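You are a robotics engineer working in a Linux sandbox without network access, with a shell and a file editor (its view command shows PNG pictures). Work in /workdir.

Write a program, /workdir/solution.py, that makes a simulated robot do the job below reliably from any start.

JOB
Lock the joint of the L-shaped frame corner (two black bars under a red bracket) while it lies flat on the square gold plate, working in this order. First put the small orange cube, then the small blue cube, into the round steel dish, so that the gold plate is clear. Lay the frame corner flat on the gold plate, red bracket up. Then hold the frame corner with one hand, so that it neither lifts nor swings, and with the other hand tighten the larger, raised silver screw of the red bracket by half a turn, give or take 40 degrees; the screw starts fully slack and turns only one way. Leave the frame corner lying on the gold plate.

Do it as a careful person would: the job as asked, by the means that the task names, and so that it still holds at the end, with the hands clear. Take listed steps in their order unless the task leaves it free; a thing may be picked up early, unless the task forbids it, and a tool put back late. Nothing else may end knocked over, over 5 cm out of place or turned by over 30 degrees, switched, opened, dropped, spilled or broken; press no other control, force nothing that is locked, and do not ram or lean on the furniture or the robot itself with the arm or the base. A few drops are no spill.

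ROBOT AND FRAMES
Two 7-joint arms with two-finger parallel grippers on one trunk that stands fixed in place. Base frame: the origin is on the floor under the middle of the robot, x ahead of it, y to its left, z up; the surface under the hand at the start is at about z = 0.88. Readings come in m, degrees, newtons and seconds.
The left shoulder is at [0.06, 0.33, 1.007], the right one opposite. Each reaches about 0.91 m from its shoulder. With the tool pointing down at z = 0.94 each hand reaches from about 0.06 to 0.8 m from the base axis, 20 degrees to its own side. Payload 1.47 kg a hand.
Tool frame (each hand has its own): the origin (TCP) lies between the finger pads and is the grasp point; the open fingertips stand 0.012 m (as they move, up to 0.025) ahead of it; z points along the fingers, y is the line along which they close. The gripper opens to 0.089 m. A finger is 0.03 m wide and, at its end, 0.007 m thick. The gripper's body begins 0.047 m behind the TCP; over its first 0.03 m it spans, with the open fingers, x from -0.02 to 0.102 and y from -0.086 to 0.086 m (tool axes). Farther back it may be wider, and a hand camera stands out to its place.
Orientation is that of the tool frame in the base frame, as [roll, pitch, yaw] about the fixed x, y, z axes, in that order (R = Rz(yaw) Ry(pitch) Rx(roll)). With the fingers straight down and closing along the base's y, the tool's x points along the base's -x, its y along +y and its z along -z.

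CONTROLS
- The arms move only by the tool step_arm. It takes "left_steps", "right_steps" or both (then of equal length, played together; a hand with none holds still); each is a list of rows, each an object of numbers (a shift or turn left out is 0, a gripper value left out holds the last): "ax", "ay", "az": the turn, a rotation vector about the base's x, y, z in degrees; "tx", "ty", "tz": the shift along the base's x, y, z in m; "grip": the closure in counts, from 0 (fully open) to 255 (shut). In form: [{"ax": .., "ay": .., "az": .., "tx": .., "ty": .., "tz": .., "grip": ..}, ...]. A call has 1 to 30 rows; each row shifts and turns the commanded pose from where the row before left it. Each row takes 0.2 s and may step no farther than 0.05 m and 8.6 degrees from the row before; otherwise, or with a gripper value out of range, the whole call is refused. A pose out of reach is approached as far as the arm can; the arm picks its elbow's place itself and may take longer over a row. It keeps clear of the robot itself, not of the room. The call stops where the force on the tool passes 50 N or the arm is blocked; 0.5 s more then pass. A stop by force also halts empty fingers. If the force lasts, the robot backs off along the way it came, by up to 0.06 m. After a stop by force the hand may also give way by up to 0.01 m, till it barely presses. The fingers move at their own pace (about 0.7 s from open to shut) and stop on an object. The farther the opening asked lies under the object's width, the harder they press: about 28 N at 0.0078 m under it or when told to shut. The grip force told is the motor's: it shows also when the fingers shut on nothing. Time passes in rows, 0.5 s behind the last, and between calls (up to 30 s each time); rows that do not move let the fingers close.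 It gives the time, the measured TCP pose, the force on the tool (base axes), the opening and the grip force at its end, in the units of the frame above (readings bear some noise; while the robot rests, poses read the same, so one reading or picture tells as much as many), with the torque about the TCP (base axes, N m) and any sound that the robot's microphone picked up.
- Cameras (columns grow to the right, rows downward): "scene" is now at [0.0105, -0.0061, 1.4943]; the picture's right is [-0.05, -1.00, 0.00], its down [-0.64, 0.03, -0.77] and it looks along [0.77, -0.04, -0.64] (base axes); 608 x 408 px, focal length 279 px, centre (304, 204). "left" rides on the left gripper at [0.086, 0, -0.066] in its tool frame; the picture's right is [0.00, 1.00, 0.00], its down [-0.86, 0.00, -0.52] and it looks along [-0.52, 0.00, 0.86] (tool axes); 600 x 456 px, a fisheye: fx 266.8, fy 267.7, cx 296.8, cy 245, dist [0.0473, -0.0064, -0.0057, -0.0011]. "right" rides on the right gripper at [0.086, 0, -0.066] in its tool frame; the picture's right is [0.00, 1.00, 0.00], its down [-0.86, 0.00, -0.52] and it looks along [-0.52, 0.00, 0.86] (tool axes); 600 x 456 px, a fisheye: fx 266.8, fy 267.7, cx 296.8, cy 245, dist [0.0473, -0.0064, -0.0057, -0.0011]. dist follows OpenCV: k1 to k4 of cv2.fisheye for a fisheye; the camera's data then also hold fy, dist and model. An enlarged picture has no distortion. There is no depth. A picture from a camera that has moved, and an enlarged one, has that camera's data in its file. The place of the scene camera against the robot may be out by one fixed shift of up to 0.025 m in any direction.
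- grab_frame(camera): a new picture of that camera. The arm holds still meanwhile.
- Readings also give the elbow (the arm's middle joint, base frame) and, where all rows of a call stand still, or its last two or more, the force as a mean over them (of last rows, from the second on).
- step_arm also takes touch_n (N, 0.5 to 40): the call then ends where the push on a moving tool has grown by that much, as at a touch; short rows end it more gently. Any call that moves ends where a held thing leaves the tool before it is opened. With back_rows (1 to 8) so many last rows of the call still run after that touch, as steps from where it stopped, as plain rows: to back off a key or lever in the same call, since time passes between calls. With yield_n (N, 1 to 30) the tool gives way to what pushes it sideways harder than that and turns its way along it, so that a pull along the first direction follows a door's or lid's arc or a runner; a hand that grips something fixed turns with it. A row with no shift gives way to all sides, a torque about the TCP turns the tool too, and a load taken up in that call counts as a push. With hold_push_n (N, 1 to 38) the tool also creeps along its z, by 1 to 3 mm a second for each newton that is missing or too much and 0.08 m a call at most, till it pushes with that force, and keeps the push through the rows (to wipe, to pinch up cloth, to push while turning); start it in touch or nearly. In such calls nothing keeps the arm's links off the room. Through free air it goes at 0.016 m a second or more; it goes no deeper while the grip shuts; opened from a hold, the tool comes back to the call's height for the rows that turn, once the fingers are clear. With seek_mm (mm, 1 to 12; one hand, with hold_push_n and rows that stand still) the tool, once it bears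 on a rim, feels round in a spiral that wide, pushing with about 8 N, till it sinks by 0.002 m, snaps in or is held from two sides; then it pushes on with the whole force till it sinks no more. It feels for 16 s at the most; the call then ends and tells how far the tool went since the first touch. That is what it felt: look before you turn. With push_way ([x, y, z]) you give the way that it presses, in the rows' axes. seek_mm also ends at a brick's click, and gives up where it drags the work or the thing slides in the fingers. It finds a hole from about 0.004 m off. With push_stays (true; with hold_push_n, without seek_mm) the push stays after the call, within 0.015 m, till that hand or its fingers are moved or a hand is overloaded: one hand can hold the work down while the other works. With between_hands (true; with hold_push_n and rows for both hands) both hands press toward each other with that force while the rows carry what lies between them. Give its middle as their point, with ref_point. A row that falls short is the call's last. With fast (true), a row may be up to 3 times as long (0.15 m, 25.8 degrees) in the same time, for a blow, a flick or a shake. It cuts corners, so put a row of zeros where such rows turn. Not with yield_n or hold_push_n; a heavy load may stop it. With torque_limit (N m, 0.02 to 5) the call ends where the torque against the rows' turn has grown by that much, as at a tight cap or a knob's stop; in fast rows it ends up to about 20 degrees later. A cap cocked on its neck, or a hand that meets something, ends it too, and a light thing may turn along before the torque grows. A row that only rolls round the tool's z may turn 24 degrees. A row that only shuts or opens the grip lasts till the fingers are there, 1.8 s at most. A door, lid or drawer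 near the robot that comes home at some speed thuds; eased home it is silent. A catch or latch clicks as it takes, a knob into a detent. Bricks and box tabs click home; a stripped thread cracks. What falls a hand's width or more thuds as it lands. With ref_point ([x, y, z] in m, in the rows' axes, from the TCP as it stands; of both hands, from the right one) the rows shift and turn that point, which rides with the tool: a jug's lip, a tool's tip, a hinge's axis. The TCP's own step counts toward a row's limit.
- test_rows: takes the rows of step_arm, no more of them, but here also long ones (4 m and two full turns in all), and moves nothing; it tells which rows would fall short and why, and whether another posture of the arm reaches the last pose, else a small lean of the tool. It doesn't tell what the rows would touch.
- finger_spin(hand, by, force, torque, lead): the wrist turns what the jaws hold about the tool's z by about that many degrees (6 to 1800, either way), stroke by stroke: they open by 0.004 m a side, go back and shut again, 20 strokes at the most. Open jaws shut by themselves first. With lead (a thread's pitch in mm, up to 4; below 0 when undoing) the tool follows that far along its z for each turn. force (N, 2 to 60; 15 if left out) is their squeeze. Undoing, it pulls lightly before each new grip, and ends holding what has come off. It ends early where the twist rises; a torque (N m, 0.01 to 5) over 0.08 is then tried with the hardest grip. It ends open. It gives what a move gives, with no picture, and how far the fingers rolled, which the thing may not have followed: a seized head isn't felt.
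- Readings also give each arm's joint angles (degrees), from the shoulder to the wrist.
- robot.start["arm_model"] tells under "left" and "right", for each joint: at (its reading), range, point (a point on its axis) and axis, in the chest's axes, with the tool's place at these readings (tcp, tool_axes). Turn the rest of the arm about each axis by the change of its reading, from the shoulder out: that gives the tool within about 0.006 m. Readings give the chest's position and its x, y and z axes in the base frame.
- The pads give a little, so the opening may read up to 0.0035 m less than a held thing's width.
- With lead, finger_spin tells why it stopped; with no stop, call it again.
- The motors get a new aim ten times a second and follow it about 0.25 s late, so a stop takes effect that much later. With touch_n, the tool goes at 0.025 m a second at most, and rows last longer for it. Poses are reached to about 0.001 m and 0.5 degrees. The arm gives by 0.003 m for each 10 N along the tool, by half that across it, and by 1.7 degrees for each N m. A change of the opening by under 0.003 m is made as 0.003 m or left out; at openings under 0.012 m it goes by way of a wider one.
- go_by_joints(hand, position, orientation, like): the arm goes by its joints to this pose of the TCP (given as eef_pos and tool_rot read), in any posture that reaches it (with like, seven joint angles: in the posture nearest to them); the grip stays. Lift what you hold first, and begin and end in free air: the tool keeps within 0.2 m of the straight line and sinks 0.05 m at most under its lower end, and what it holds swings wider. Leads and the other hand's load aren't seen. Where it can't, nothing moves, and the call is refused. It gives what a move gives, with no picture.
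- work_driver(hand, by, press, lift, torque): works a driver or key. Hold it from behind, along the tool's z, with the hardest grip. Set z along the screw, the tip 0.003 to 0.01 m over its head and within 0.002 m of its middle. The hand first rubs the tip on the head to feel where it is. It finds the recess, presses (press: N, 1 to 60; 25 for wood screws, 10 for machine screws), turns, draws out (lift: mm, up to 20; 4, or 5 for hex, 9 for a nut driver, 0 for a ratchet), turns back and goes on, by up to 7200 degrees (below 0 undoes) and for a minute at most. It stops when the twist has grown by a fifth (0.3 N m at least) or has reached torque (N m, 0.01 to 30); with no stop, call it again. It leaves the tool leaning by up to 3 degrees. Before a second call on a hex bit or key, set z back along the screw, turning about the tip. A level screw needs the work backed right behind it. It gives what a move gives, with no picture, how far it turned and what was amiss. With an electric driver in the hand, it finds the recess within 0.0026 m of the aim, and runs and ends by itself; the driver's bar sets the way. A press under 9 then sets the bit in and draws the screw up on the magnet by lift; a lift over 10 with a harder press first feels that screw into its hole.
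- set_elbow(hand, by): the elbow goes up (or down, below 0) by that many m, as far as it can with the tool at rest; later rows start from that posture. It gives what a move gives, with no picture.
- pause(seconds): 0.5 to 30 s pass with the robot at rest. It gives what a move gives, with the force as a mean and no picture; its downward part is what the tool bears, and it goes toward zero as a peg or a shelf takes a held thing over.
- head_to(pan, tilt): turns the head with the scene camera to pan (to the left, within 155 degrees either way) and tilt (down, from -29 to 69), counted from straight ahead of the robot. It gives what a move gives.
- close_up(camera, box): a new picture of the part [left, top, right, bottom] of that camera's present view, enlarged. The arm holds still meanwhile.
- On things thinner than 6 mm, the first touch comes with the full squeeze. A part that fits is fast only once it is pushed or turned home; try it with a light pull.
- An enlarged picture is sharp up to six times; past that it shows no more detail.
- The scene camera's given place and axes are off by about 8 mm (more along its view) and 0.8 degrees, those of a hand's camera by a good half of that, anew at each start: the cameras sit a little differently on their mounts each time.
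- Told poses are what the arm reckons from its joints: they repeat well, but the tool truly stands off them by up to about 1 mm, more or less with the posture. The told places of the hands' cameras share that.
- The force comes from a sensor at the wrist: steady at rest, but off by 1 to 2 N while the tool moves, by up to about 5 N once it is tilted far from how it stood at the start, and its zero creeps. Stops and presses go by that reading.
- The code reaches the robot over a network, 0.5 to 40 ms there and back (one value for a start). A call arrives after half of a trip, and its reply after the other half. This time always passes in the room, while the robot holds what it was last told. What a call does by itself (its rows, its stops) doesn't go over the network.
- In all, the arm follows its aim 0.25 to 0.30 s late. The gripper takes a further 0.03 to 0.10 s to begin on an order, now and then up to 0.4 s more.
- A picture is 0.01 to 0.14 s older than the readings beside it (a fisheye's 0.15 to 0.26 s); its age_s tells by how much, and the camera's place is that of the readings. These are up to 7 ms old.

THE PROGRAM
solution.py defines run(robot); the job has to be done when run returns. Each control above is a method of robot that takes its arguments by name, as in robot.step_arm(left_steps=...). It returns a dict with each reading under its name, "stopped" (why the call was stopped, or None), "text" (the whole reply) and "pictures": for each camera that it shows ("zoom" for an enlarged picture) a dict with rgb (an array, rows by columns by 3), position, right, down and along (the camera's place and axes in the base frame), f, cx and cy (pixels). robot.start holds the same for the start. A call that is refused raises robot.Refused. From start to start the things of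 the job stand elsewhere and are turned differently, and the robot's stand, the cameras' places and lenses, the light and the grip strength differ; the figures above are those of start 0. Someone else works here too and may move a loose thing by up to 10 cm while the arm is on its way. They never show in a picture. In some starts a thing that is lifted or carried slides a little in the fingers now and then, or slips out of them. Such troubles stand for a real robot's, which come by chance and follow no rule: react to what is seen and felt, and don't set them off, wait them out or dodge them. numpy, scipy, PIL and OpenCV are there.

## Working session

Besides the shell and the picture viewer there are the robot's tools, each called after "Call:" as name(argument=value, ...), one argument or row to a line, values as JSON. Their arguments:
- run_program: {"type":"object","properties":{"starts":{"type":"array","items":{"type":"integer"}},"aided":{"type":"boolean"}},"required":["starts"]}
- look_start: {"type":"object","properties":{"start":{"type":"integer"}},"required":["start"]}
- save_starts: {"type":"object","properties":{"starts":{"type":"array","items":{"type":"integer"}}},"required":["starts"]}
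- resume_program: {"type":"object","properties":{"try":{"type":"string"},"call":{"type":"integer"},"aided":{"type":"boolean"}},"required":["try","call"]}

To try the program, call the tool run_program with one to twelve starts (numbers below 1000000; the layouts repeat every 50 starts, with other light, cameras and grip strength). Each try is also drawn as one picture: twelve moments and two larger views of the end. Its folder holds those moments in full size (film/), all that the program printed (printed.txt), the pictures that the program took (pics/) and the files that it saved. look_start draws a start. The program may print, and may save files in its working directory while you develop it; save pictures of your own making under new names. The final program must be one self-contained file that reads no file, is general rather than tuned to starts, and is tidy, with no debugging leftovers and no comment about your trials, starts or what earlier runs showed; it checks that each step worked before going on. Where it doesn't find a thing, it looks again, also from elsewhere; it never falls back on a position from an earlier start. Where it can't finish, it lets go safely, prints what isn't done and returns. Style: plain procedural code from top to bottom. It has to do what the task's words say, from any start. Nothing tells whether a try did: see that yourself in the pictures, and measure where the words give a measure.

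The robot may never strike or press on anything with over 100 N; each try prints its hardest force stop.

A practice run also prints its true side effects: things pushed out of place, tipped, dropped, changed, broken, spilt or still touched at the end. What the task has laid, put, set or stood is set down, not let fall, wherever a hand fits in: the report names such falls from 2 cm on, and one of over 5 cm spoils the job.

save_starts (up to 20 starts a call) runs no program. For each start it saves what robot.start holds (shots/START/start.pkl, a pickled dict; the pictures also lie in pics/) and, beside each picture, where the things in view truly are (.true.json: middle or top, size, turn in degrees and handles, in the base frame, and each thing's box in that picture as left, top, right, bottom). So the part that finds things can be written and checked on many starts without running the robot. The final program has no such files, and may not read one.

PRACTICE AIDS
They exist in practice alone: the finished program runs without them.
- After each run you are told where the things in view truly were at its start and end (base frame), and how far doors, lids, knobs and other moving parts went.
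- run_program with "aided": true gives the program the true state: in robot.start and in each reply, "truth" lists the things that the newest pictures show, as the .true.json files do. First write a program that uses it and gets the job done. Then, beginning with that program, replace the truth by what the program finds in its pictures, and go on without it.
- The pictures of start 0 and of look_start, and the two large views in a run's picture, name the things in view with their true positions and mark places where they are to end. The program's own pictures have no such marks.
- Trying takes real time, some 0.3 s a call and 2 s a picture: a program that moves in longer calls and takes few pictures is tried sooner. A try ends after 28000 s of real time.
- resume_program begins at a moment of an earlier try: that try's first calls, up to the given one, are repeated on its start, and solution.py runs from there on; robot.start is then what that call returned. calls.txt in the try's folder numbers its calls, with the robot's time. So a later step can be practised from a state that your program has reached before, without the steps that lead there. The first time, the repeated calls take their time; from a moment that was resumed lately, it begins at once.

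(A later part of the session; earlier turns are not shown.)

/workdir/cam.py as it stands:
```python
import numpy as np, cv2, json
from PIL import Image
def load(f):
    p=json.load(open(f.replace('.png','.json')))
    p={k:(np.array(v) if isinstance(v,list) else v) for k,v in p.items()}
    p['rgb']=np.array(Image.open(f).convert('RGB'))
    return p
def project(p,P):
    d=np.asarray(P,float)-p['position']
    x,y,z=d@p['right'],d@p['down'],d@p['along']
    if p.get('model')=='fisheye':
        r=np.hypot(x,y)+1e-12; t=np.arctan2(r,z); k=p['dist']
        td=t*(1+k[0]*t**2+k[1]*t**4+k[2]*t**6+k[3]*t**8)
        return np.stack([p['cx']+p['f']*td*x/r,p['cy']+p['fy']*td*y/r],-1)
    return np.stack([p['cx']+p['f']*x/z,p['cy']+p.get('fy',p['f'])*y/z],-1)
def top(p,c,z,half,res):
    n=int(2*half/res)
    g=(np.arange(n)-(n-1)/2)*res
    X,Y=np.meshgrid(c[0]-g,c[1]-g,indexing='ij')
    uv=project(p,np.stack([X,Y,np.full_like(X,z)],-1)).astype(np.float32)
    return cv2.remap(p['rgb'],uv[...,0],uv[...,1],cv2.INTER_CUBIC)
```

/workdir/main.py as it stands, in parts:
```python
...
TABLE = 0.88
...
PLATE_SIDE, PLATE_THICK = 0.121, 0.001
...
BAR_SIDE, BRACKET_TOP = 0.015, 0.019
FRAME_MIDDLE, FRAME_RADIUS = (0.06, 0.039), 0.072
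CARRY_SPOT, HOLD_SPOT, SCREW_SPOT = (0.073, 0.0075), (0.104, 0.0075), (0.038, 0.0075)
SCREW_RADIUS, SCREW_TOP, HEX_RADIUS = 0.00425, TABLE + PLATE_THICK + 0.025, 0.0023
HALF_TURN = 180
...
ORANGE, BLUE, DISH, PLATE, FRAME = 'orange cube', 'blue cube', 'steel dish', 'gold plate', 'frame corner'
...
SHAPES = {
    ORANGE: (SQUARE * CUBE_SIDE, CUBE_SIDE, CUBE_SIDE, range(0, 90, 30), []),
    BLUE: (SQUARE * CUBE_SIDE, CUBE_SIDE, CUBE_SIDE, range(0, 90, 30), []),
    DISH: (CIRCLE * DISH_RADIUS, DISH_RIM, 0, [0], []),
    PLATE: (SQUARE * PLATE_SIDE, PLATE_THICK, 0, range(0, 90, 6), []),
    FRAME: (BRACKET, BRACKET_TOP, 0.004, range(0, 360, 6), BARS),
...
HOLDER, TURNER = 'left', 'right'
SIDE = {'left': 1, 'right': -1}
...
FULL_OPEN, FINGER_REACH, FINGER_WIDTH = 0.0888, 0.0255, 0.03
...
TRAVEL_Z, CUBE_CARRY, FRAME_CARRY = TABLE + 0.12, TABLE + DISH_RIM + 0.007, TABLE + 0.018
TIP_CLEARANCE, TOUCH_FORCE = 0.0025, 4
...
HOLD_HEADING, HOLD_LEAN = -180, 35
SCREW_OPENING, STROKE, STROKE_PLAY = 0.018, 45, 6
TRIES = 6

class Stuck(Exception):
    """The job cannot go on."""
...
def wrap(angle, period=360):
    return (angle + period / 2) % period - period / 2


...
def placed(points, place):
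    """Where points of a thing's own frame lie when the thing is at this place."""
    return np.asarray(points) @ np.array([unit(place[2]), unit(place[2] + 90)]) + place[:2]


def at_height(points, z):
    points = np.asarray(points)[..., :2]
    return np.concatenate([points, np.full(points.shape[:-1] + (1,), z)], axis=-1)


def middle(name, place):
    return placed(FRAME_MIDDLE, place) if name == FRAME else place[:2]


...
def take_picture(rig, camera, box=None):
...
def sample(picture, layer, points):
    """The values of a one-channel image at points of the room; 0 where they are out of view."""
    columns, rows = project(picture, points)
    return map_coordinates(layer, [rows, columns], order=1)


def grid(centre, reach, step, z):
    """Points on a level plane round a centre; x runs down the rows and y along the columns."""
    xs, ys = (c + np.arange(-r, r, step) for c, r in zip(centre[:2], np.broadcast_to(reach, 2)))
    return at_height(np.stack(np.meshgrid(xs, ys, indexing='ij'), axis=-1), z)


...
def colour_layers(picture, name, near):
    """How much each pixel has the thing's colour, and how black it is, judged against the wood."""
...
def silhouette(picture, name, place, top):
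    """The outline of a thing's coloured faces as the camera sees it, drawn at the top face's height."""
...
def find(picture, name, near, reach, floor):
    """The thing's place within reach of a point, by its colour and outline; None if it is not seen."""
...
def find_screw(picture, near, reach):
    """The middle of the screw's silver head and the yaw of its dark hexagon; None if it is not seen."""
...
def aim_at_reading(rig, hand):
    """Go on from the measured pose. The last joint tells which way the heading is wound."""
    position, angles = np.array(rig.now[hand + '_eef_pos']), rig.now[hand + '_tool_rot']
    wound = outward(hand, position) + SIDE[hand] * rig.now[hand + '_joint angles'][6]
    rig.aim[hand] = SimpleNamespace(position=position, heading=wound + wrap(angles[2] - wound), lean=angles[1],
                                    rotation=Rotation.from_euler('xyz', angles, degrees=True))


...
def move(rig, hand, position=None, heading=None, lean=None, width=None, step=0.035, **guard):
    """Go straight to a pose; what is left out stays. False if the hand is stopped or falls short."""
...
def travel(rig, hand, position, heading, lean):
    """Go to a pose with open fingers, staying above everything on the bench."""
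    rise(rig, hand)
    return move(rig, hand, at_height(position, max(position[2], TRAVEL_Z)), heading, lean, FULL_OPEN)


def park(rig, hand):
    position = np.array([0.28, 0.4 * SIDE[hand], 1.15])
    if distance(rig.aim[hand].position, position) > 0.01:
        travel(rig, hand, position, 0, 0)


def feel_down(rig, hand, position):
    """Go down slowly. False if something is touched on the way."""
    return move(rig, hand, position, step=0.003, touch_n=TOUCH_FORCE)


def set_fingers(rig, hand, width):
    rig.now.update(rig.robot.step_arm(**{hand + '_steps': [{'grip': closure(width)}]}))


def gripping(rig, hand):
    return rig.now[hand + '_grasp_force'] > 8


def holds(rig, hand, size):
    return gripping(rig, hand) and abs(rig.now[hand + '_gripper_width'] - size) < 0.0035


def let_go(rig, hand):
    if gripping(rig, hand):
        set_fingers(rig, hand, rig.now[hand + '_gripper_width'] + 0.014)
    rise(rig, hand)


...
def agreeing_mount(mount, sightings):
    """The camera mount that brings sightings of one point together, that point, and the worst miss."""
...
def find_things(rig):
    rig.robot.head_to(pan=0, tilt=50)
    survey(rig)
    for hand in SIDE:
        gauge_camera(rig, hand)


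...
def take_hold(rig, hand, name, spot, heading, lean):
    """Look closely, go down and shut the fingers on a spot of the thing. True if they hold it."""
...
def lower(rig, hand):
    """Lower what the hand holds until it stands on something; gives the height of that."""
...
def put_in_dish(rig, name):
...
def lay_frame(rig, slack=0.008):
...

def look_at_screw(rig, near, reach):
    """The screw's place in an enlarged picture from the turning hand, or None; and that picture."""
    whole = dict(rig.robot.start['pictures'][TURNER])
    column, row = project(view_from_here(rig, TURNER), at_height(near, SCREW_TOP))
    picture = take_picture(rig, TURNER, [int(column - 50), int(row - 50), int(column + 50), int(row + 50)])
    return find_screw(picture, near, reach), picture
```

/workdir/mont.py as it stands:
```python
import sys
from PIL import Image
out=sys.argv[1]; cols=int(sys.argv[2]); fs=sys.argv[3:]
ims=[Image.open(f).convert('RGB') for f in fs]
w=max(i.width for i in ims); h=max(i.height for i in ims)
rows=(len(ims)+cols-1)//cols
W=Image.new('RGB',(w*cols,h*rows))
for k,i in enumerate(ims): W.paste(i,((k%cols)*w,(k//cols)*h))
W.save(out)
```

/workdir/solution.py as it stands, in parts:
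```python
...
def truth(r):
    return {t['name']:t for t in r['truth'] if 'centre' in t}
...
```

```bash
cd /workdir; python3 - <<'EOF'
s=open('main.py').read()
s=s[:s.index('def look_at_screw')]
s=s.replace("FRAME_MIDDLE, FRAME_RADIUS = (0.06, 0.039), 0.072","FRAME_MIDDLE, FRAME_SWEEP = (0.06, 0.039), 0.115")
s=s.replace("SCREW_OPENING, STROKE, STROKE_PLAY = 0.018, 45, 6","SCREW_OPENING, STROKE, STROKE_PLAY = 0.018, 45, 6\nASIDE = np.array([0.04, -0.15])  # the turning hand comes and goes this way, clear of the holding one")
s+='''def look_at_screw(rig, near, reach):
    """An enlarged picture of what lies between the turning hand's fingertips, and the screw's place in it."""
    lens = rig.robot.start['pictures'][TURNER]
    column, row = int(lens['cx']), int(lens['cy'] + 0.21 * lens['f'])
    picture = take_picture(rig, TURNER, [column - 50, row - 50, column + 50, row + 50])
    return picture, find_screw(picture, near, reach)


def reach_screw(rig):
    """Put the open fingertips on both sides of the screw's head. Gives the screw's place, or None."""
    expected, hover = placed(SCREW_SPOT, rig.at[FRAME]), SCREW_TOP + FINGER_REACH + 0.008
    if not (travel(rig, TURNER, at_height(expected + ASIDE, TRAVEL_Z), 0, 0)
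            and move(rig, TURNER, at_height(expected, TRAVEL_Z), width=0.03)
            and feel_down(rig, TURNER, at_height(expected, hover))):
        return None
    sightings = []
    for heading in (-40, 40, 0):
        move(rig, TURNER, heading=heading)
        picture, screw = look_at_screw(rig, expected, 0.008)
        if screw is None:
            return None
        sightings.append((picture, at_height(screw, SCREW_TOP)))
    mount, centre, miss = agreeing_mount(rig.mount[TURNER], sightings)
    if miss > 0.001:
        return None
    rig.mount[TURNER] = mount
    on_bracket = TABLE + PLATE_THICK + BRACKET_TOP + FINGER_REACH
    move(rig, TURNER, at_height(centre, hover), width=SCREW_OPENING)
    move(rig, TURNER, at_height(centre, on_bracket - 0.004), step=0.001, touch_n=TOUCH_FORCE)
    touched = rig.aim[TURNER].position[2]
    if abs(touched - on_bracket) > 0.003:
        return None
    move(rig, TURNER, at_height(centre, touched + 0.001))
    return look_at_screw(rig, centre, 0.004)[1]


def tight(rig):
    return rig.turned > HALF_TURN - STROKE_PLAY


def turn_screw(rig, screw):
    """Turn clockwise in strokes shorter than the hexagon's 60 degrees, reading off how far each has got."""
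    height = rig.aim[TURNER].position[2]
    for _ in range(2 * TRIES):
        sweep = min(STROKE, HALF_TURN - rig.turned + STROKE_PLAY)
        if tight(rig) or not move(rig, TURNER, at_height(screw, height), sweep / 2):
            return
        set_fingers(rig, TURNER, 0)
        if not (holds(rig, TURNER, 2 * SCREW_RADIUS) and holds(rig, HOLDER, BAR_SIDE)):
            return
        move(rig, TURNER, heading=-sweep / 2)
        sweep = sweep / 2 - rig.aim[TURNER].heading
        set_fingers(rig, TURNER, SCREW_OPENING)
        seen = look_at_screw(rig, screw, 0.004)[1]
        if seen is None:
            rig.turned += max(0, sweep - STROKE_PLAY)
            return
        rig.turned += sweep / 2 + wrap(screw[2] - seen[2] - sweep / 2, 60)
        screw = seen


def tighten_screw(rig):
    for _ in range(TRIES):
        park(rig, TURNER)
        heading = HOLD_HEADING + wrap(rig.at[FRAME][2] - HOLD_HEADING)
        if take_hold(rig, HOLDER, FRAME, HOLD_SPOT, heading, HOLD_LEAN):
            move(rig, HOLDER, rig.aim[HOLDER].position - (0, 0, 0.001))
            screw = reach_screw(rig)
            if screw is not None:
                turn_screw(rig, screw)
            let_go(rig, TURNER)
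            move(rig, TURNER, at_height(rig.at[FRAME][:2] + ASIDE, TRAVEL_Z), 0)
            park(rig, TURNER)
            let_go(rig, HOLDER)
        if tight(rig):
            return
        lay_frame(rig)
    raise Stuck(f'the screw has turned by {rig.turned:.0f} degrees only')


# ---------------------------------------------------------------- the job

def check_result(rig):
    """Look at everything once more, and put right what has left its place."""
    lay_frame(rig, slack=0.02)
    put_in_dish(rig, ORANGE)
    put_in_dish(rig, BLUE)


def run(robot):
    rig = SimpleNamespace(robot=robot, now=dict(robot.start), aim={}, at={}, mount={}, turned=0)
    for hand in SIDE:
        aim_at_reading(rig, hand)
    steps = [
        ('find the things', lambda: find_things(rig)),
        ('put the orange cube into the dish', lambda: put_in_dish(rig, ORANGE)),
        ('put the blue cube into the dish', lambda: put_in_dish(rig, BLUE)),
        ('lay the frame corner on the plate', lambda: lay_frame(rig)),
        ('tighten the screw', lambda: tighten_screw(rig)),
        ('check the result', lambda: check_result(rig)),
    ]
    try:
        while steps:
            steps[0][1]()
            steps.pop(0)
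        print(f'Done: the screw is tightened by {rig.turned:.0f} degrees.')
    except (Stuck, robot.Refused) as trouble:
        print(f'Stopped: {trouble}. Not done:', '; '.join(what for what, _ in steps))
    for hand in (TURNER, HOLDER):
        aim_at_reading(rig, hand)
        lower(rig, hand)
        let_go(rig, hand)
        park(rig, hand)
'''
open('main.py','w').write(s)
EOF
cat > harness.py <<'EOF'


# ======== development harness (not part of the final program)
import pickle as _pk
np.set_printoptions(precision=4, suppress=True, linewidth=200)
_N = {ORANGE: 'orange test cube', BLUE: 'blue test cube', DISH: 'steel parts dish', PLATE: 'gold build plate', FRAME: 'frame corner'}
_S = SimpleNamespace(call=0, truth={}, pic=None, rec=[], seen={})


class _Proxy:
    def __init__(self, robot):
        self._r = robot
        self.start = robot.start
        self.Refused = robot.Refused

    def __getattr__(self, name):
        def call(**kw):
            _S.call += 1
            r = getattr(self._r, name)(**kw)
            if r.get('pictures'):
                _S.pic = '%03d_%s' % (_S.call, list(r['pictures'])[0])
                _S.truth = {t['name']: t for t in r.get('truth', []) if 'centre' in t}
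            if r.get('stopped') and 'as much as was asked' not in r['stopped']:
                print(_S.call, '!! STOP', r['stopped'][:160])
            for line in r['text'].split('\n'):
                if 'out of reach' in line or 'sound' in line or 'heard' in line:
                    print(_S.call, '!!', line[:200])
            return r
        return call


def _wrap(name, after):
    inner = globals()[name]
    def outer(*a, **k):
        out = inner(*a, **k)
        after(out, *a, **k)
        return out
    globals()[name] = outer
    return outer


_find, _find_screw = find, find_screw


def _after_find(out, picture, name, near, reach, floor):
    m, c, pl = find.last
    t = _S.truth.get(_N[name]); e = ''
    if t:
        e = 'err %s yaw %.1f' % (np.round((middle(name, pl) - t['centre'][:2]) * 1000, 1), 0 if name == DISH else wrap(pl[2] - t['yaw'], 360 if name == FRAME else 90))
        if t.get('tilt'): e += ' TILT %s' % t['tilt']
    print(' ', _S.pic, name, 'OK ' if out is not None else 'NONE', 'm %.2f c %.2f' % (m, c), np.round(middle(name, pl), 4), '%.1f' % pl[2], e)
    _S.rec.append(dict(pic=_S.pic, name=name, near=np.array(near), reach=reach, floor=floor, eye=picture['eye'], axes=picture['axes'], truth=t, out=out))


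def _after_screw(out, picture, near, reach):
    m, q, d, pl = find_screw.last
    t = _S.truth.get('frame corner screw'); e = ''
    if t: e = 'err %s true %.1f' % (np.round((pl[:2] - t['centre'][:2]) * 1000, 1), t['now'])
    print(' ', _S.pic, 'screw', 'OK ' if out is not None else 'NONE', 'm %.2f q %.2f d %.2f' % (m, q, d), np.round(pl, 4), e, 'turned %.1f' % _S.rig.turned)
    _S.rec.append(dict(pic=_S.pic, name='screw', near=np.array(near), reach=reach, eye=picture['eye'], axes=picture['axes'], truth=t, out=out))


def _brief(tag):
    def after(out, rig, hand, *a, **k):
        n = rig.now
        print(_S.call, tag, hand, [x for x in a if isinstance(x, str)], '->', out, n[hand + '_eef_pos'], 'h %.0f l %.0f' % (rig.aim[hand].heading, rig.aim[hand].lean), 'w', n[hand + '_gripper_width'], n[hand + '_grasp_force'], 'F', n[hand + '_wrist_force'], 'T', n[hand + '_torque'], 'elb %.2f' % n[hand + '_elbow'][2])
    return after


def _after_aim(out, rig, hand): _S.rig = rig
def _after_carry(out, rig, hand, *a):
    if not out: _brief('!! carry')(out, rig, hand, *a)
def _after_fingers(out, rig, hand, width):
    if width in (0, SCREW_OPENING) and hand == TURNER and gripping(rig, HOLDER):
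        n = rig.now
        print(_S.call, 'fingers', n[hand + '_eef_pos'], n[hand + '_gripper_width'], n[hand + '_grasp_force'], 'F', n[hand + '_wrist_force'], 'holder', n['left_gripper_width'], n['left_wrist_force'], n['left_torque'])


_wrap('find', _after_find); _wrap('find_screw', _after_screw); _wrap('aim_at_reading', _after_aim)
_wrap('agreeing_mount', lambda out, *a: print('  mount', np.round(out[0] * 1000, 1), out[1], 'miss %.2f' % (out[2] * 1000)))
_wrap('take_hold', _brief('take_hold')); _wrap('lower', _brief('lower')); _wrap('carry', _after_carry); _wrap('set_fingers', _after_fingers)
_run = run


def run(robot):
    try:
        _run(_Proxy(robot))
    finally:
        _pk.dump(_S.rec, open('rec.pkl', 'wb'))
EOF
cat main.py harness.py > solution.py; python3 -c "import solution"; python3 -m pyflakes main.py 2>&1 | head
```

```text
python3.13: No module named pyflakes
```

Call:
run_program(
  starts=[0],
  aided=true,
)

```text
start 0: the program ran to its end; ended at 566 s after 320 calls; force stops 0; side effects: none; picture: runs/009_start0/film.png
truly, at the start (base frame, m): orange test cube middle [0.47, 0.02, 0.891], turned -90.0 degrees; steel parts dish middle [0.653, -0.011, 0.901], turned 167.0 degrees; blue test cube middle [0.43, 0.08, 0.891], turned -90.0 degrees; frame corner middle [0.441, -0.29, 0.889], turned 124.0 degrees; gold build plate top [0.45, 0.05, 0.881], turned -90.0 degrees; gold build plate middle [0.45, 0.05, 0.881], turned -90.0 degrees; spares case latch middle [0.606, -0.28, 0.965], slid to 0.0 (shut 0.0, open 0.026); spares case lid middle [0.666, -0.323, 0.977], turned to -0.0 degrees (shut 0.0, open 96.0); spares case middle [0.664, -0.321, 0.924], turned -125.0 degrees
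truly, at the end (base frame, m): orange test cube middle [0.675, -0.024, 0.904], turned -120.0 degrees; steel parts dish middle [0.653, -0.011, 0.901], turned 167.0 degrees; blue test cube middle [0.63, 0.002, 0.904], turned -175.0 degrees; frame corner middle [0.448, 0.052, 0.891], turned 178.0 degrees; gold build plate top [0.45, 0.05, 0.881], turned -90.0 degrees; frame corner screw middle [0.471, 0.082, 0.903], turned to 0.0 degrees (shut 0.0, open 1440.0); spares case latch middle [0.606, -0.28, 0.965], slid to 0.0 (shut 0.0, open 0.026); glass wash jar middle [0.59, 0.47, 0.925], turned -90.0 degrees; spares case lid middle [0.666, -0.323, 0.977], turned to -0.0 degrees (shut 0.0, open 96.0)
truly, parts that move: spares case latch slides from 0 (shut) to 26 (open) mm: 0 at the start, 0 to 0 on the way, 0 at the end; spares case lid turns from 0 (shut) to 96 (open) degrees: -0 at the start, -0 to -0 on the way, -0 at the end; frame corner screw turns from 0 (shut) to 1440 (open) degrees: 0 at the start, 0 to 0 on the way, 0 at the end; filament dryer dial turns from 0 (shut) to 180 (open) degrees: 0 at the start, 0 to 0 on the way, 0 at the end; printer door turns from 0 (shut) to 100 (open) degrees: 57.1 at the start, 57.1 to 57.1 on the way, 57.1 at the end
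3_left gold plate OK  m 0.43 c 0.60 [0.4518 0.05  ] 0.4 err [ 1.8 -0. ] yaw 0.4
  236_left frame corner OK  m 0.66 c 0.79 [0.4501 0.0561] 178.8 err [ 2.1 -0.9] yaw 0.8
  239_left frame corner OK  m 0.72 c 0.89 [0.4481 0.0571] 178.1 err [0.1 0.1] yaw 0.1
242 take_hold left ['frame corner'] -> True [0.3902, 0.0891, 0.9122] h -182 l 35 w 0.0152 27.9 F [-0.4, 0.4, -0.4] T [-0.09, -0.09, -0.05] elb 1.30
  249_zoom screw OK  m 0.93 q 1.84 d 0.20 [ 0.4714  0.0862 -1.8181] err [ 0.4 -0.8] true 0.0 turned 0.0
  252_zoom screw OK  m 0.63 q 1.75 d 0.21 [ 0.4713  0.086  58.0635] err [ 0.3 -1. ] true 0.0 turned 0.0
  255_zoom screw OK  m 1.23 q 1.91 d 0.19 [ 0.4717  0.086  58.1625] err [ 0.7 -1. ] true 0.0 turned 0.0
  mount [ 0.4  4.4  2.  -1.9  7.3  3.3] [0.4716 0.086 ] miss 0.25
  265_left gold plate OK  m 0.42 c 0.59 [0.4519 0.0497] 0.3 err [ 1.9 -0.3] yaw 0.3
  268_left frame corner OK  m 0.66 c 0.79 [0.4504 0.0552] 178.8 err [ 2.4 -0.8] yaw 0.8
  271_left frame corner OK  m 0.72 c 0.89 [0.4484 0.0557] 178.4 err [ 0.4 -0.3] yaw 0.4
274 take_hold left ['frame corner'] -> True [0.3895, 0.0873, 0.9133] h -182 l 35 w 0.0152 27.7 F [0.4, 0.7, 0.1] T [-0.1, 0.03, -0.02] elb 1.30
  281_zoom screw OK  m 0.94 q 1.85 d 0.20 [ 0.4712  0.0841 58.4629] err [ 0.2 -0.9] true 0.0 turned 0.0
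  284_zoom screw OK  m 0.69 q 1.77 d 0.21 [ 0.4715  0.0841 -1.8588] err [ 0.5 -0.9] true 0.0 turned 0.0
  287_zoom screw OK  m 1.23 q 1.92 d 0.19 [ 0.4715  0.0841 -1.8179] err [ 0.5 -0.9] true 0.0 turned 0.0
  mount [ 0.2  4.4  2.  -2.   7.4  3.3] [0.4714 0.0843] miss 0.09
  297_left gold plate OK  m 0.42 c 0.59 [0.4521 0.0497] 0.4 err [ 2.1 -0.3] yaw 0.4
  300_left frame corner OK  m 0.66 c 0.79 [0.4502 0.0534] 178.9 err [ 2.2 -0.6] yaw 0.9
  303_left frame corner OK  m 0.72 c 0.89 [0.4482 0.0541] 178.3 err [0.2 0.1] yaw 0.3
306 take_hold left ['frame corner'] -> True [0.3895, 0.0852, 0.9142] h -182 l 35 w 0.0152 28.3 F [-0.1, 0.7, 0.3] T [-0.11, -0.05, -0.01] elb 1.30
  316_left gold plate OK  m 0.42 c 0.58 [0.452  0.0498] 0.3 err [ 2.  -0.2] yaw 0.3
  319_left frame corner OK  m 0.65 c 0.79 [0.4503 0.0514] 178.9 err [ 2.3 -0.6] yaw 0.9
Stopped: the screw has turned by 0 degrees only. Not done: tighten the screw; check the result
319 lower right [] -> 1.1216000000000004 [0.2804, -0.4009, 1.1496] h -0 l 0 w 0.0884 0.1 F [-0.3, 0.9, 0.5] T [-0.14, -0.06, -0.01] elb 1.24
319 lower left [] -> 1.0147 [0.4588, 0.083, 1.0427] h -32 l 0 w 0.0888 0.0 F [-0.1, 0.6, 0.0] T [-0.09, -0.02, 0.0] elb 1.30
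```

```bash
cd /workdir; cut -c1-230 runs/009_start0/printed.txt | head -70; sed -n 125,150p runs/009_start0/calls.txt | cut -c1-250
```

```text
  005_scene orange cube OK  m 0.74 c 0.39 [0.5128 0.0352] 2.8 err [42.8 15.2] yaw 2.8
  005_scene blue cube OK  m 0.72 c 0.28 [0.4655 0.0977] 10.6 err [35.5 17.7] yaw 10.6
  005_scene steel dish NONE m 0.64 c 0.14 [ 0.7212 -0.0024] 19.4 err [68.2  8.6] yaw 0.0
  005_scene gold plate OK  m 0.39 c 0.32 [0.4839 0.0703] 0.0 
  005_scene frame corner OK  m 0.75 c 0.31 [ 0.4843 -0.2946] 123.5 err [43.3 -4.6] yaw -0.5
  008_left steel dish OK  m 0.75 c 0.33 [ 0.6536 -0.0091] 1.9 err [0.6 1.9] yaw 0.0
  011_left orange cube OK  m 0.46 c 0.38 [0.4692 0.0208] -1.4 err [-0.8  0.8] yaw -1.4
  014_left orange cube OK  m 0.51 c 0.47 [0.4697 0.021 ] -2.1 err [-0.3  1. ] yaw -2.1
  017_left orange cube OK  m 0.65 c 0.51 [0.4731 0.0218] -0.7 err [3.1 1.8] yaw -0.7
  020_left orange cube OK  m 0.83 c 0.58 [0.4706 0.0177] 86.9 err [ 0.6 -2.3] yaw -3.1
  023_left orange cube OK  m 0.65 c 0.72 [0.4701 0.0167] 89.1 err [ 0.1 -3.3] yaw -0.9
  mount [-0.4 -2.2 -3.   1.5 -0.9  0.2] [0.4719 0.0196] miss 0.16
  027_right orange cube OK  m 0.69 c 0.62 [0.4737 0.0202] -2.2 err [3.7 0.2] yaw -2.2
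  030_right orange cube OK  m 0.69 c 0.61 [0.4738 0.0198] -1.7 err [ 3.8 -0.2] yaw -1.7
  033_right orange cube OK  m 0.89 c 0.63 [0.4687 0.0226] 89.3 err [-1.3  2.6] yaw -0.7
  036_right orange cube OK  m 0.45 c 0.43 [0.4718 0.0166] 2.2 err [ 1.8 -3.4] yaw 2.2
  039_right orange cube OK  m 0.74 c 0.80 [0.4722 0.0163] -0.8 err [ 2.2 -3.7] yaw -0.8
  mount [ 0.6  3.2  2.1 -2.5  7.2  3.3] [0.4704 0.0194] miss 0.38
  043_left steel dish OK  m 0.89 c 0.60 [ 0.6556 -0.0112] 8.9 err [ 2.6 -0.2] yaw 0.0
  046_left orange cube OK  m 0.48 c 0.45 [0.4711 0.0199] 89.8 err [ 1.1 -0.1] yaw -0.2
  049_left orange cube OK  m 0.62 c 0.65 [0.4727 0.0191] -0.5 err [ 2.7 -0.9] yaw -0.5
52 take_hold left ['orange cube'] -> True [0.4647, 0.0189, 0.9121] h -0 l -20 w 0.02 27.9 F [-0.7, 0.3, -0.4] T [-0.04, -0.13, 0.0] elb 1.30
  056_left steel dish OK  m 0.76 c 0.56 [ 0.6546 -0.0119] 0.2 err [ 1.6 -0.9] yaw 0.0
  056_left blue cube NONE m 0.00 c 0.00 [ 0.3255 -0.0423] 0.0 err [-104.5 -122.3] yaw 0.0
58 lower left [] -> 0.8931075360200742 [0.6699, -0.0204, 0.9247] h -30 l -20 w 0.02 28.5 F [-0.5, 0.6, 0.7] T [-0.07, -0.07, -0.01] elb 1.21
  063_left steel dish OK  m 0.80 c 0.54 [ 0.6546 -0.0099] 13.4 err [1.6 1.1] yaw 0.0
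  066_left orange cube OK  m 0.65 c 0.61 [ 0.6772 -0.024 ] -29.8 err [2.2 0. ] yaw 0.2
  069_left steel dish OK  m 0.80 c 0.51 [ 0.6546 -0.0096] -0.2 err [1.6 1.4] yaw 0.0
  072_left blue cube OK  m 0.53 c 0.28 [0.4344 0.0814] -0.9 err [4.4 1.4] yaw -0.9
  075_left blue cube OK  m 0.65 c 0.50 [0.4338 0.0801] -1.0 err [3.8 0.1] yaw -1.0
78 take_hold left ['blue cube'] -> True [0.4245, 0.0798, 0.9121] h -1 l -20 w 0.0204 27.8 F [0.0, -0.2, 0.1] T [0.02, -0.01, 0.01] elb 1.30
80 !! STOP stopped in row 7 (left hand): the held thing left the tool; the commanded pose is now the measured one
80 !! carry left ['blue cube'] -> False [0.5422, 0.0376, 0.961] h -19 l -20 w 0.0 22.3 F [-0.3, 0.4, -0.1] T [-0.07, -0.06, -0.01] elb 1.29
80 lower left [] -> 0.9294457614076702 [0.5422, 0.0376, 0.961] h -19 l -20 w 0.0 22.3 F [-0.3, 0.4, -0.1] T [-0.07, -0.06, -0.01] elb 1.29
  085_left steel dish OK  m 0.79 c 0.54 [ 0.6551 -0.0101] 13.6 err [2.1 0.9] yaw 0.0
  088_left blue cube OK  m 0.53 c 0.25 [0.4849 0.0917] 65.0 err [4.9 0.7] yaw 11.0 TILT 90
  091_left blue cube OK  m 0.57 c 0.36 [0.4835 0.0901] 60.9 err [ 3.5 -0.9] yaw 6.9 TILT 90
  094_left blue cube OK  m 0.64 c 0.50 [0.4834 0.09  ] 60.8 err [ 3.4 -1. ] yaw 6.8 TILT 90
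97 take_hold left ['blue cube'] -> True [0.4756, 0.0948, 0.9122] h -29 l -20 w 0.02 27.7 F [0.1, -0.1, 0.1] T [0.01, 0.0, 0.01] elb 1.30
  101_left steel dish OK  m 0.74 c 0.61 [ 0.6549 -0.0114] 0.8 err [ 1.9 -0.4] yaw 0.0
  101_left orange cube OK  m 0.68 c 0.78 [ 0.6769 -0.0237] 60.5 err [1.9 0.3] yaw 0.5
103 lower left [] -> 0.8932075360200744 [0.6254, 0.0053, 0.9248] h -30 l -20 w 0.02 27.6 F [-0.3, 0.2, 0.6] T [-0.06, -0.09, 0.0] elb 1.25
  108_left steel dish OK  m 0.83 c 0.55 [ 0.655  -0.0099] -3.7 err [2.  1.1] yaw 0.0
  111_left blue cube OK  m 0.68 c 0.72 [0.6324 0.0023] 60.3 err [2.4 0.3] yaw -34.7 TILT 90
  114_left gold plate OK  m 0.67 c 0.84 [0.4517 0.0496] 90.2 err [ 1.7 -0.4] yaw 0.2
  118_right frame corner OK  m 0.62 c 0.81 [ 0.443  -0.2908] 123.9 err [ 2.  -0.8] yaw -0.1
  121_right frame corner OK  m 0.60 c 0.87 [ 0.4422 -0.2918] 123.9 err [ 1.2 -1.8] yaw -0.1
124 take_hold right ['frame corner'] -> True [0.457, -0.2584, 0.91] h -56 l -15 w 0.0152 28.1 F [-0.5, 0.5, 0.0] T [-0.03, -0.06, -0.02] elb 1.30
131 lower right [] -> 0.882386605753091 [0.4308, 0.0805, 0.9134] h -0 l -15 w 0.0148 28.3 F [0.0, 0.8, 0.6] T [-0.06, -0.17, -0.09] elb 1.28
  137_left gold plate OK  m 0.44 c 0.60 [0.4515 0.0497] 0.0 err [ 1.5 -0.3] yaw 0.0
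  140_left frame corner OK  m 0.65 c 0.79 [0.4507 0.0487] 180.6 err [ 2.7 -1.3] yaw 0.6
  143_left frame corner OK  m 0.70 c 0.89 [0.4488 0.0497] 179.8 err [ 0.8 -0.3] yaw -0.2
146 take_hold left ['frame corner'] -> True [0.391, 0.0832, 0.9133] h -180 l 35 w 0.0152 28.2 F [-0.5, 0.2, 0.5] T [-0.02, -0.04, -0.05] elb 1.30
  153_zoom screw OK  m 0.94 q 1.83 d 0.20 [ 0.4718  0.0804 58.8125] err [ 0.8 -1.6] true 0.0 turned 0.0
  156_zoom screw OK  m 0.49 q 1.69 d 0.21 [ 0.4726  0.082  -1.027 ] err [ 1.6 -0. ] true 0.0 turned 0.0
  159_zoom screw OK  m 1.29 q 1.91 d 0.21 [ 0.473   0.0811 58.8756] err [ 2.  -0.9] true 0.0 turned 0.0
  mount [ 0.   4.2  1.9 -2.   7.5  3.3] [0.4714 0.0816] miss 0.28
  169_left gold plate OK  m 0.44 c 0.60 [0.4517 0.0497] 0.1 err [ 1.7 -0.3] yaw 0.1
  172_left frame corner OK  m 0.65 c 0.78 [0.4504 0.0508] 180.0 err [ 2.4 -0.2] yaw 0.0
  175_left frame corner OK  m 0.71 c 0.89 [0.4482 0.0516] 179.4 err [0.2 0.6] yaw -0.6
178 take_hold left ['frame corner'] -> True [0.3898, 0.0868, 0.9139] h -181 l 35 w 0.0152 28.0 F [-0.1, 0.3, -0.5] T [-0.01, -0.07, -0.03] elb 1.30
  185_zoom screw OK  m 0.89 q 1.81 d 0.19 [ 0.4716  0.0847 -1.2693] err [ 0.6 -0.3] true 0.0 turned 0.0
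  188_zoom screw OK  m 0.50 q 1.68 d 0.21 [ 0.4713  0.0846 -1.1576] err [ 0.3 -0.4] true 0.0 turned 0.0
  191_zoom screw OK  m 1.27 q 1.91 d 0.20 [ 0.4717  0.0848 58.5005] err [ 0.7 -0.2] true 0.0 turned 0.0
  mount [ 0.2  4.2  2.  -2.   7.4  3.3] [0.4715 0.0845] miss 0.19
  201_left gold plate OK  m 0.43 c 0.59 [0.4516 0.0499] 0.3 err [ 1.6 -0.1] yaw 0.3
  204_left frame corner OK  m 0.66 c 0.79 [0.4505 0.054 ] 179.4 err [ 2.5 -1. ] yaw 0.4
  207_left frame corner OK  m 0.72 c 0.89 [0.4484 0.0545] 178.8 err [ 0.4 -0.5] yaw -0.2
210 take_hold left ['frame corner'] -> True [0.3892, 0.0899, 0.9154] h -181 l 35 w 0.0152 27.9 F [-0.4, 0.3, -0.1] T [-0.03, -0.09, -0.04] elb 1.30
  217_zoom screw OK  m 0.88 q 1.80 d 0.19 [ 0.4716  0.0863 57.9571] err [ 0.6 -0.7] true 0.0 turned 0.0
125 193.4 s step_arm
126 195.2 s step_arm
127 197.1 s step_arm
128 198.9 s step_arm
129 201.1 s step_arm
130 201.9 s step_arm
131 204.6 s step_arm
132 205.6 s step_arm
133 207.2 s step_arm
134 211.0 s step_arm
135 216.8 s step_arm
136 217.8 s pause
137 217.8 s grab_frame
138 222.5 s step_arm
139 223.6 s pause
140 223.6 s grab_frame
141 228.6 s step_arm
142 229.7 s pause
143 229.7 s grab_frame
144 231.7 s step_arm
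145 238.3 s step_arm
146 239.5 s step_arm
147 240.3 s step_arm
148 243.6 s step_arm
149 245.2 s step_arm
150 250.0 s step_arm
```

```bash
cd /workdir; sed -n 158,168p runs/009_start0/calls.txt | cut -c1-250; ls runs/009_start0; cat > lay.py <<'EOF'
import sys,pickle
from main import *
from cam import load
from PIL import Image
def show(run,r,half=0.04,res=0.0002):
    p=load(f'{run}/pics/{r["pic"]}.png'); p['eye'],p['axes']=r['eye'],r['axes']
    name=r['name']; out=find(p,name,r['near'],r['reach'],r['floor']); m,c,pl=find.last
    top=r['floor']+SHAPES[name][1]
    if name in(DISH,PLATE,FRAME): half,res=0.12,0.0006
    ctr=middle(name,pl) if r['truth'] is None else np.array(r['truth']['centre'][:2])
    g=grid(ctr,half,res,top)
    rgb=np.stack([sample(p,p['rgb'][...,k].astype(float),g) for k in range(3)],-1).clip(0,255).astype(np.uint8)
    col=(sample(p,colour_layers(p,name,r['near'])[0],g)*255).astype(np.uint8); col=np.dstack([col]*3)
    poly=((silhouette(p,name,pl,top)-ctr+half)/res)[:,::-1].astype(np.int32)
    rgb=np.ascontiguousarray(rgb); col=np.ascontiguousarray(col)
    cv2.polylines(col,[poly],True,(0,255,0),1)
    cv2.putText(rgb,'%s m%.2f c%.2f'%(r['pic'],m,c),(5,15),0,0.5,(255,255,255),1)
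    return np.vstack([rgb[:400,:400],col[:400,:400]])
if __name__=='__main__':
    run=sys.argv[1]; R=pickle.load(open(run+'/rec.pkl','rb'))
    ims=[show(run,r) for r in R if r['name']!='screw' and r['pic'][:3] in sys.argv[3:] and r['name'].startswith(sys.argv[2])]
    Image.fromarray(np.hstack(ims)).save('/tmp/l.png')
EOF
python3 lay.py runs/009_start0 blue 072 088 094 111; cp /tmp/l.png /tmp/l1.png;  python3 lay.py runs/009_start0 orange 011 017 036 039
```

```text
158 259.7 s pause
159 259.8 s close_up
160 260.8 s step_arm
161 265.2 s step_arm
162 266.6 s step_arm
163 268.2 s step_arm
164 271.6 s step_arm
165 272.6 s step_arm
166 274.2 s step_arm
167 276.6 s step_arm
168 277.7 s pause
calls.txt
film
film.png
pics
printed.txt
rec.pkl
solution.pyTraceback (most recent call last):
  File "/workdir/lay.py", line 21, in <module>
    ims=[show(run,r) for r in R if r['name']!='screw' and r['pic'][:3] in sys.argv[3:] and r['name'].startswith(sys.argv[2])]
         ~~~~^^^^^^^
  File "/workdir/lay.py", line 6, in show
    p=load(f'{run}/pics/{r["pic"]}.png'); p['eye'],p['axes']=r['eye'],r['axes']
  File "/workdir/cam.py", line 4, in load
    p=json.load(open(f.replace('.png','.json')))
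                ~~~~^^^^^^^^^^^^^^^^^^^^^^^^^^^
FileNotFoundError: [Errno 2] No such file or directory: 'runs/009_start0/pics/072_left.json'
cp: cannot stat '/tmp/l.png': No such file or directory
Traceback (most recent call last):
  File "/workdir/lay.py", line 21, in <module>
    ims=[show(run,r) for r in R if r['name']!='screw' and r['pic'][:3] in sys.argv[3:] and r['name'].startswith(sys.argv[2])]
         ~~~~^^^^^^^
  File "/workdir/lay.py", line 6, in show
    p=load(f'{run}/pics/{r["pic"]}.png'); p['eye'],p['axes']=r['eye'],r['axes']
  File "/workdir/cam.py", line 4, in load
    p=json.load(open(f.replace('.png','.json')))
                ~~~~^^^^^^^^^^^^^^^^^^^^^^^^^^^
FileNotFoundError: [Errno 2] No such file or directory: 'runs/009_start0/pics/017_left.json'
```

View /tmp/l1.png

```text
The path /tmp/l1.png does not exist. Please provide a valid path.
```

View /tmp/l.png

```text
The path /tmp/l.png does not exist. Please provide a valid path.
```

```bash
cd /workdir; ls runs/009_start0/pics | grep png | tr '\n' ' '; grep -n -E "grab_frame|close_up" runs/009_start0/calls.txt | head -20; head -12 runs/009_start0/calls.txt; df -h /workdir | tail -1
```

```text
000_left.png 000_right.png 000_scene.png 007_scene.png 011_left.png 015_left.png 018_left.png 022_left.png 026_left.png 029_left.png 034_right.png 038_right.png 042_right.png 046_right.png 049_right.png 054_left.png 058_left.png 061_left.png 071_left.png 079_left.png 083_left.png 086_left.png 090_left.png 093_left.png 105_left.png 108_left.png 111_left.png 115_left.png 123_left.png 131_left.png 134_left.png 138_left.png 143_right.png 146_right.png 165_left.png 168_left.png 172_left.png 183_zoom.png 187_zoom.png 190_zoom.png 201_left.png 204_left.png 208_left.png 219_zoom.png 222_zoom.png 226_zoom.png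 237_left.png 240_left.png 243_left.png 254_zoom.png 258_zoom.png 261_zoom.png 272_left.png 275_left.png 278_left.png 289_zoom.png 292_zoom.png 295_zoom.png 306_left.png 309_left.png 313_left.png 324_zoom.png 327_zoom.png 330_zoom.png 340_left.png 344_left.png 347_left.png 361_left.png 364_left.png 5:5 13.2 s grab_frame
8:8 20.8 s grab_frame
11:11 26.0 s grab_frame
14:14 28.4 s grab_frame
17:17 32.5 s grab_frame
20:20 39.3 s grab_frame
23:23 41.6 s grab_frame
27:27 50.4 s grab_frame
30:30 52.6 s grab_frame
33:33 56.7 s grab_frame
36:36 63.3 s grab_frame
39:39 65.6 s grab_frame
43:43 74.2 s grab_frame
46:46 77.5 s grab_frame
49:49 80.4 s grab_frame
56:56 94.0 s grab_frame
63:63 105.3 s grab_frame
66:66 107.2 s grab_frame
69:69 109.3 s grab_frame
72:72 112.1 s grab_frame
1 1.2 s head_to
2 6.8 s step_arm
3 12.2 s step_arm
4 13.2 s pause
5 13.2 s grab_frame
6 19.8 s step_arm
7 20.8 s pause
8 20.8 s grab_frame
9 24.9 s step_arm
10 26.0 s pause
11 26.0 s grab_frame
12 27.3 s step_arm
/dev/vda        252G  1.6G   80G   2% /
```

```bash
cd /workdir; cat >> cam.py <<'EOF'
import glob,pickle
def records(run):
    """the harness's records of a run, each with its picture file"""
    R=pickle.load(open(run+'/rec.pkl','rb'))
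    calls=[int(l.split()[0]) for l in open(run+'/calls.txt') if 'grab_frame' in l or 'close_up' in l]
    files=[f for f in sorted(glob.glob(run+'/pics/*.png'),key=lambda f:int(f.split('/')[-1].split('_')[0])) if '/000_' not in f]
    m=dict(zip(calls,files))
    for r in R: r['file']=m.get(int(r['pic'].split('_')[0])); r['run']=run
    return [r for r in R if r['file']]
def pic(r):
    p=load(r['file']); p['eye'],p['axes']=r['eye'],r['axes']; return p
EOF
sed -i "s/from cam import load/from cam import load,records,pic/; s/    p=load(f.*$/    p=pic(r)/; s/R=pickle.load(open(run+'\/rec.pkl','rb'))/R=records(run)/" lay.py
python3 lay.py runs/009_start0 blue 072 088 094 111; cp /tmp/l.png /tmp/l1.png;  python3 lay.py runs/009_start0 orange 011 017 036 039; python3 mont.py /tmp/l2.png 1 /tmp/l1.png /tmp/l.png
```

```text
(no output)
```

View /tmp/l2.png

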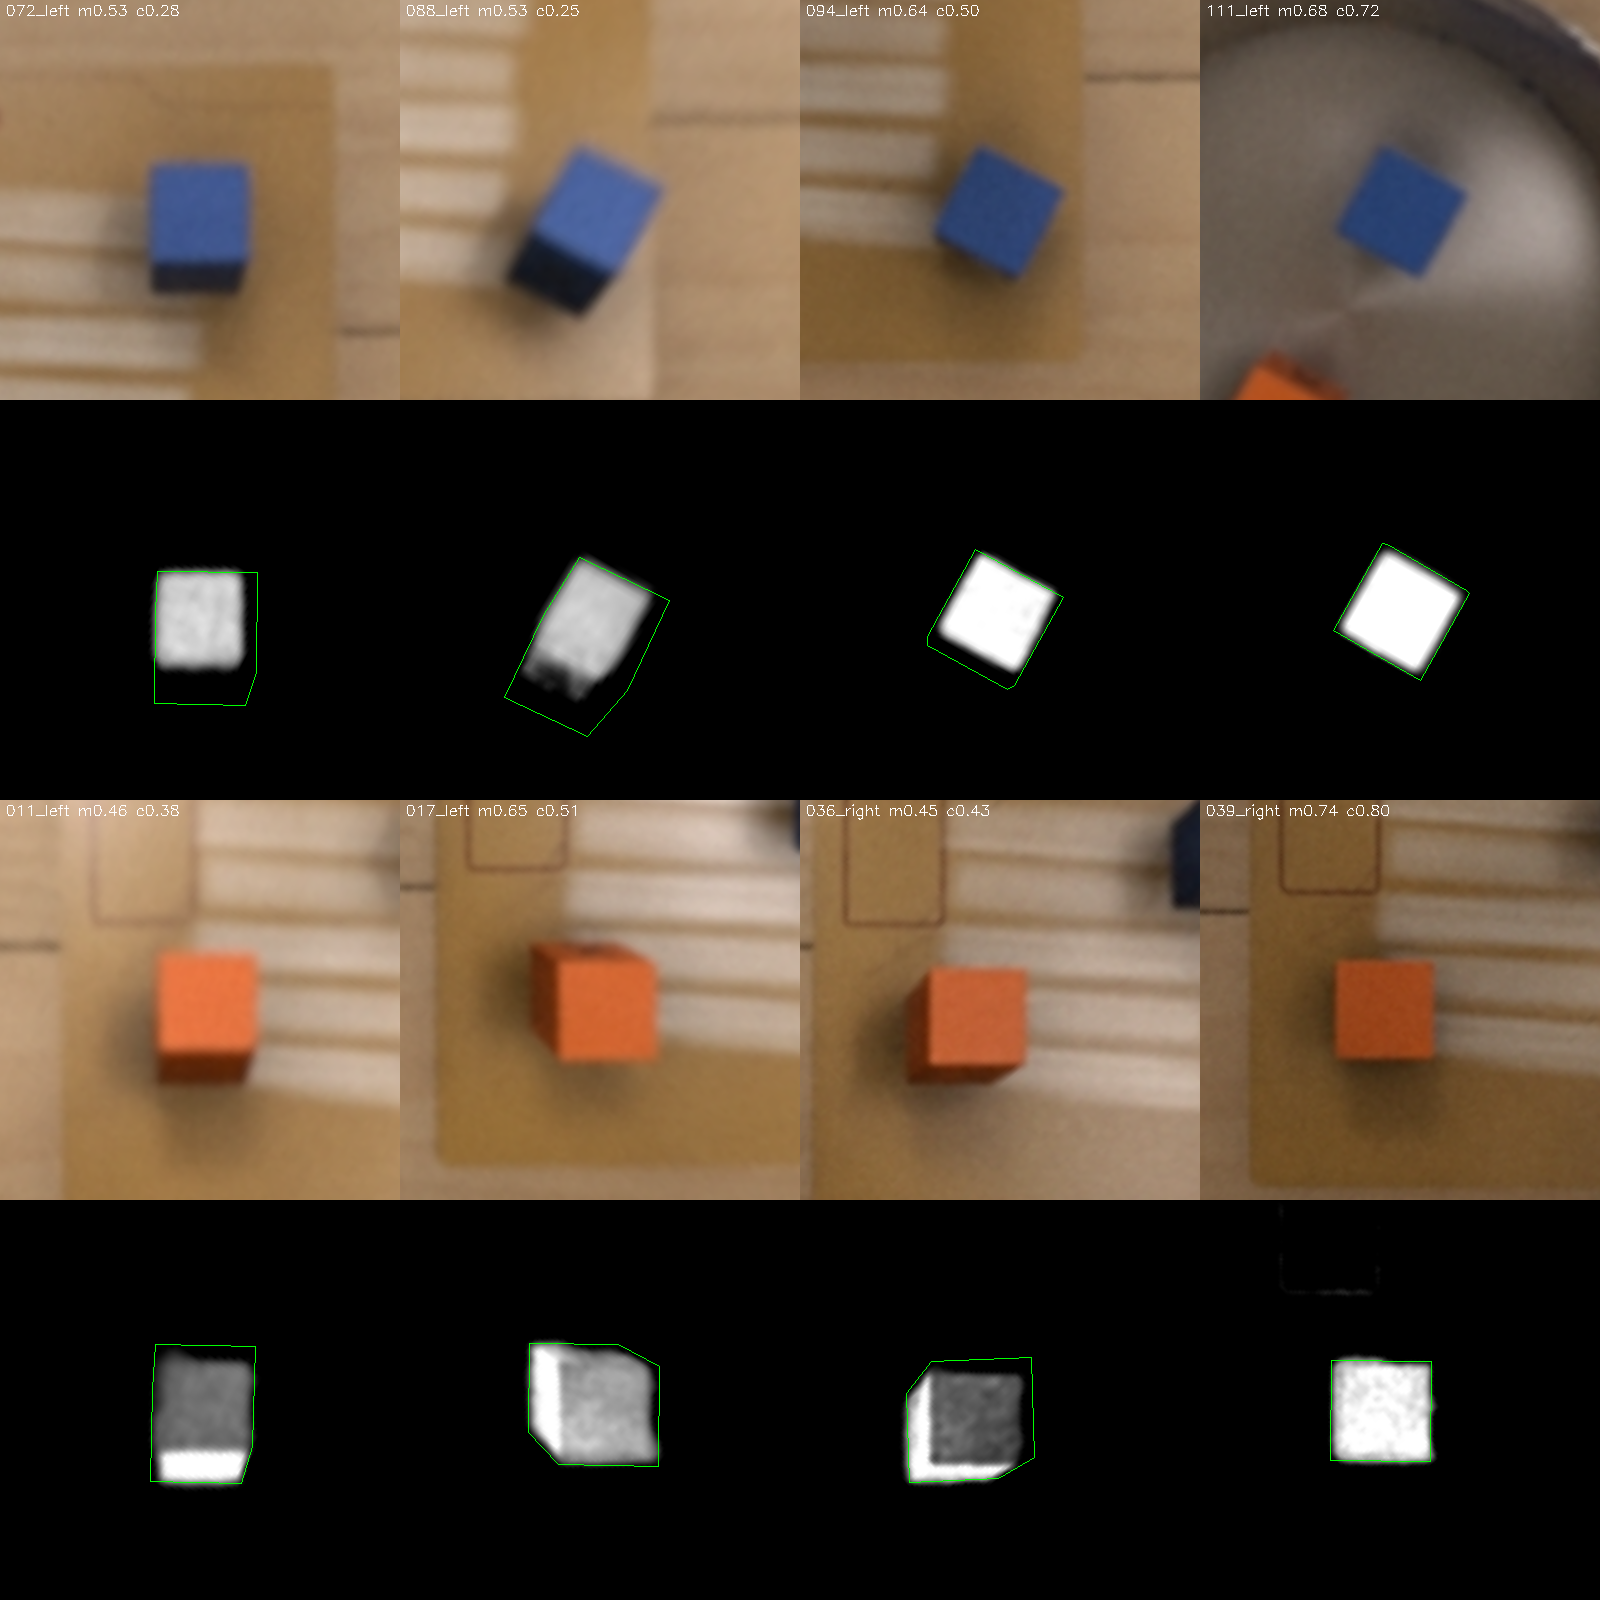

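```bash
cd /workdir; cat > exp3.py <<'EOF'

def run(robot):
    rig = SimpleNamespace(robot=robot, now=dict(robot.start), aim={}, at={}, mount={}, turned=0)
    for hand in SIDE: aim_at_reading(rig, hand)
    def p(t):
        n=rig.now; print(t,n['right_eef_pos'],n['right_wrist_force'],n['right_gripper_width'],'L',n['left_eef_pos'],n['left_wrist_force'],n['left_torque'],(n.get('stopped') or '')[:40])
    p('start')
    c=rig.aim['right'].position.copy()
    for z in (0.929,0.927,0.926,0.925,0.924,0.923,0.922,0.921):
        move(rig,'right',at_height(c,z)); p(z)
    for step,tn in ((0.001,4),(0.001,2.5),(0.002,4),(0.002,2.5)):
        move(rig,'right',at_height(c,0.9395))
        move(rig,'right',at_height(c,0.918),step=step,touch_n=tn); p((step,tn))
EOF
cat main.py exp3.py > solution.py
```

```text
(no output)
```

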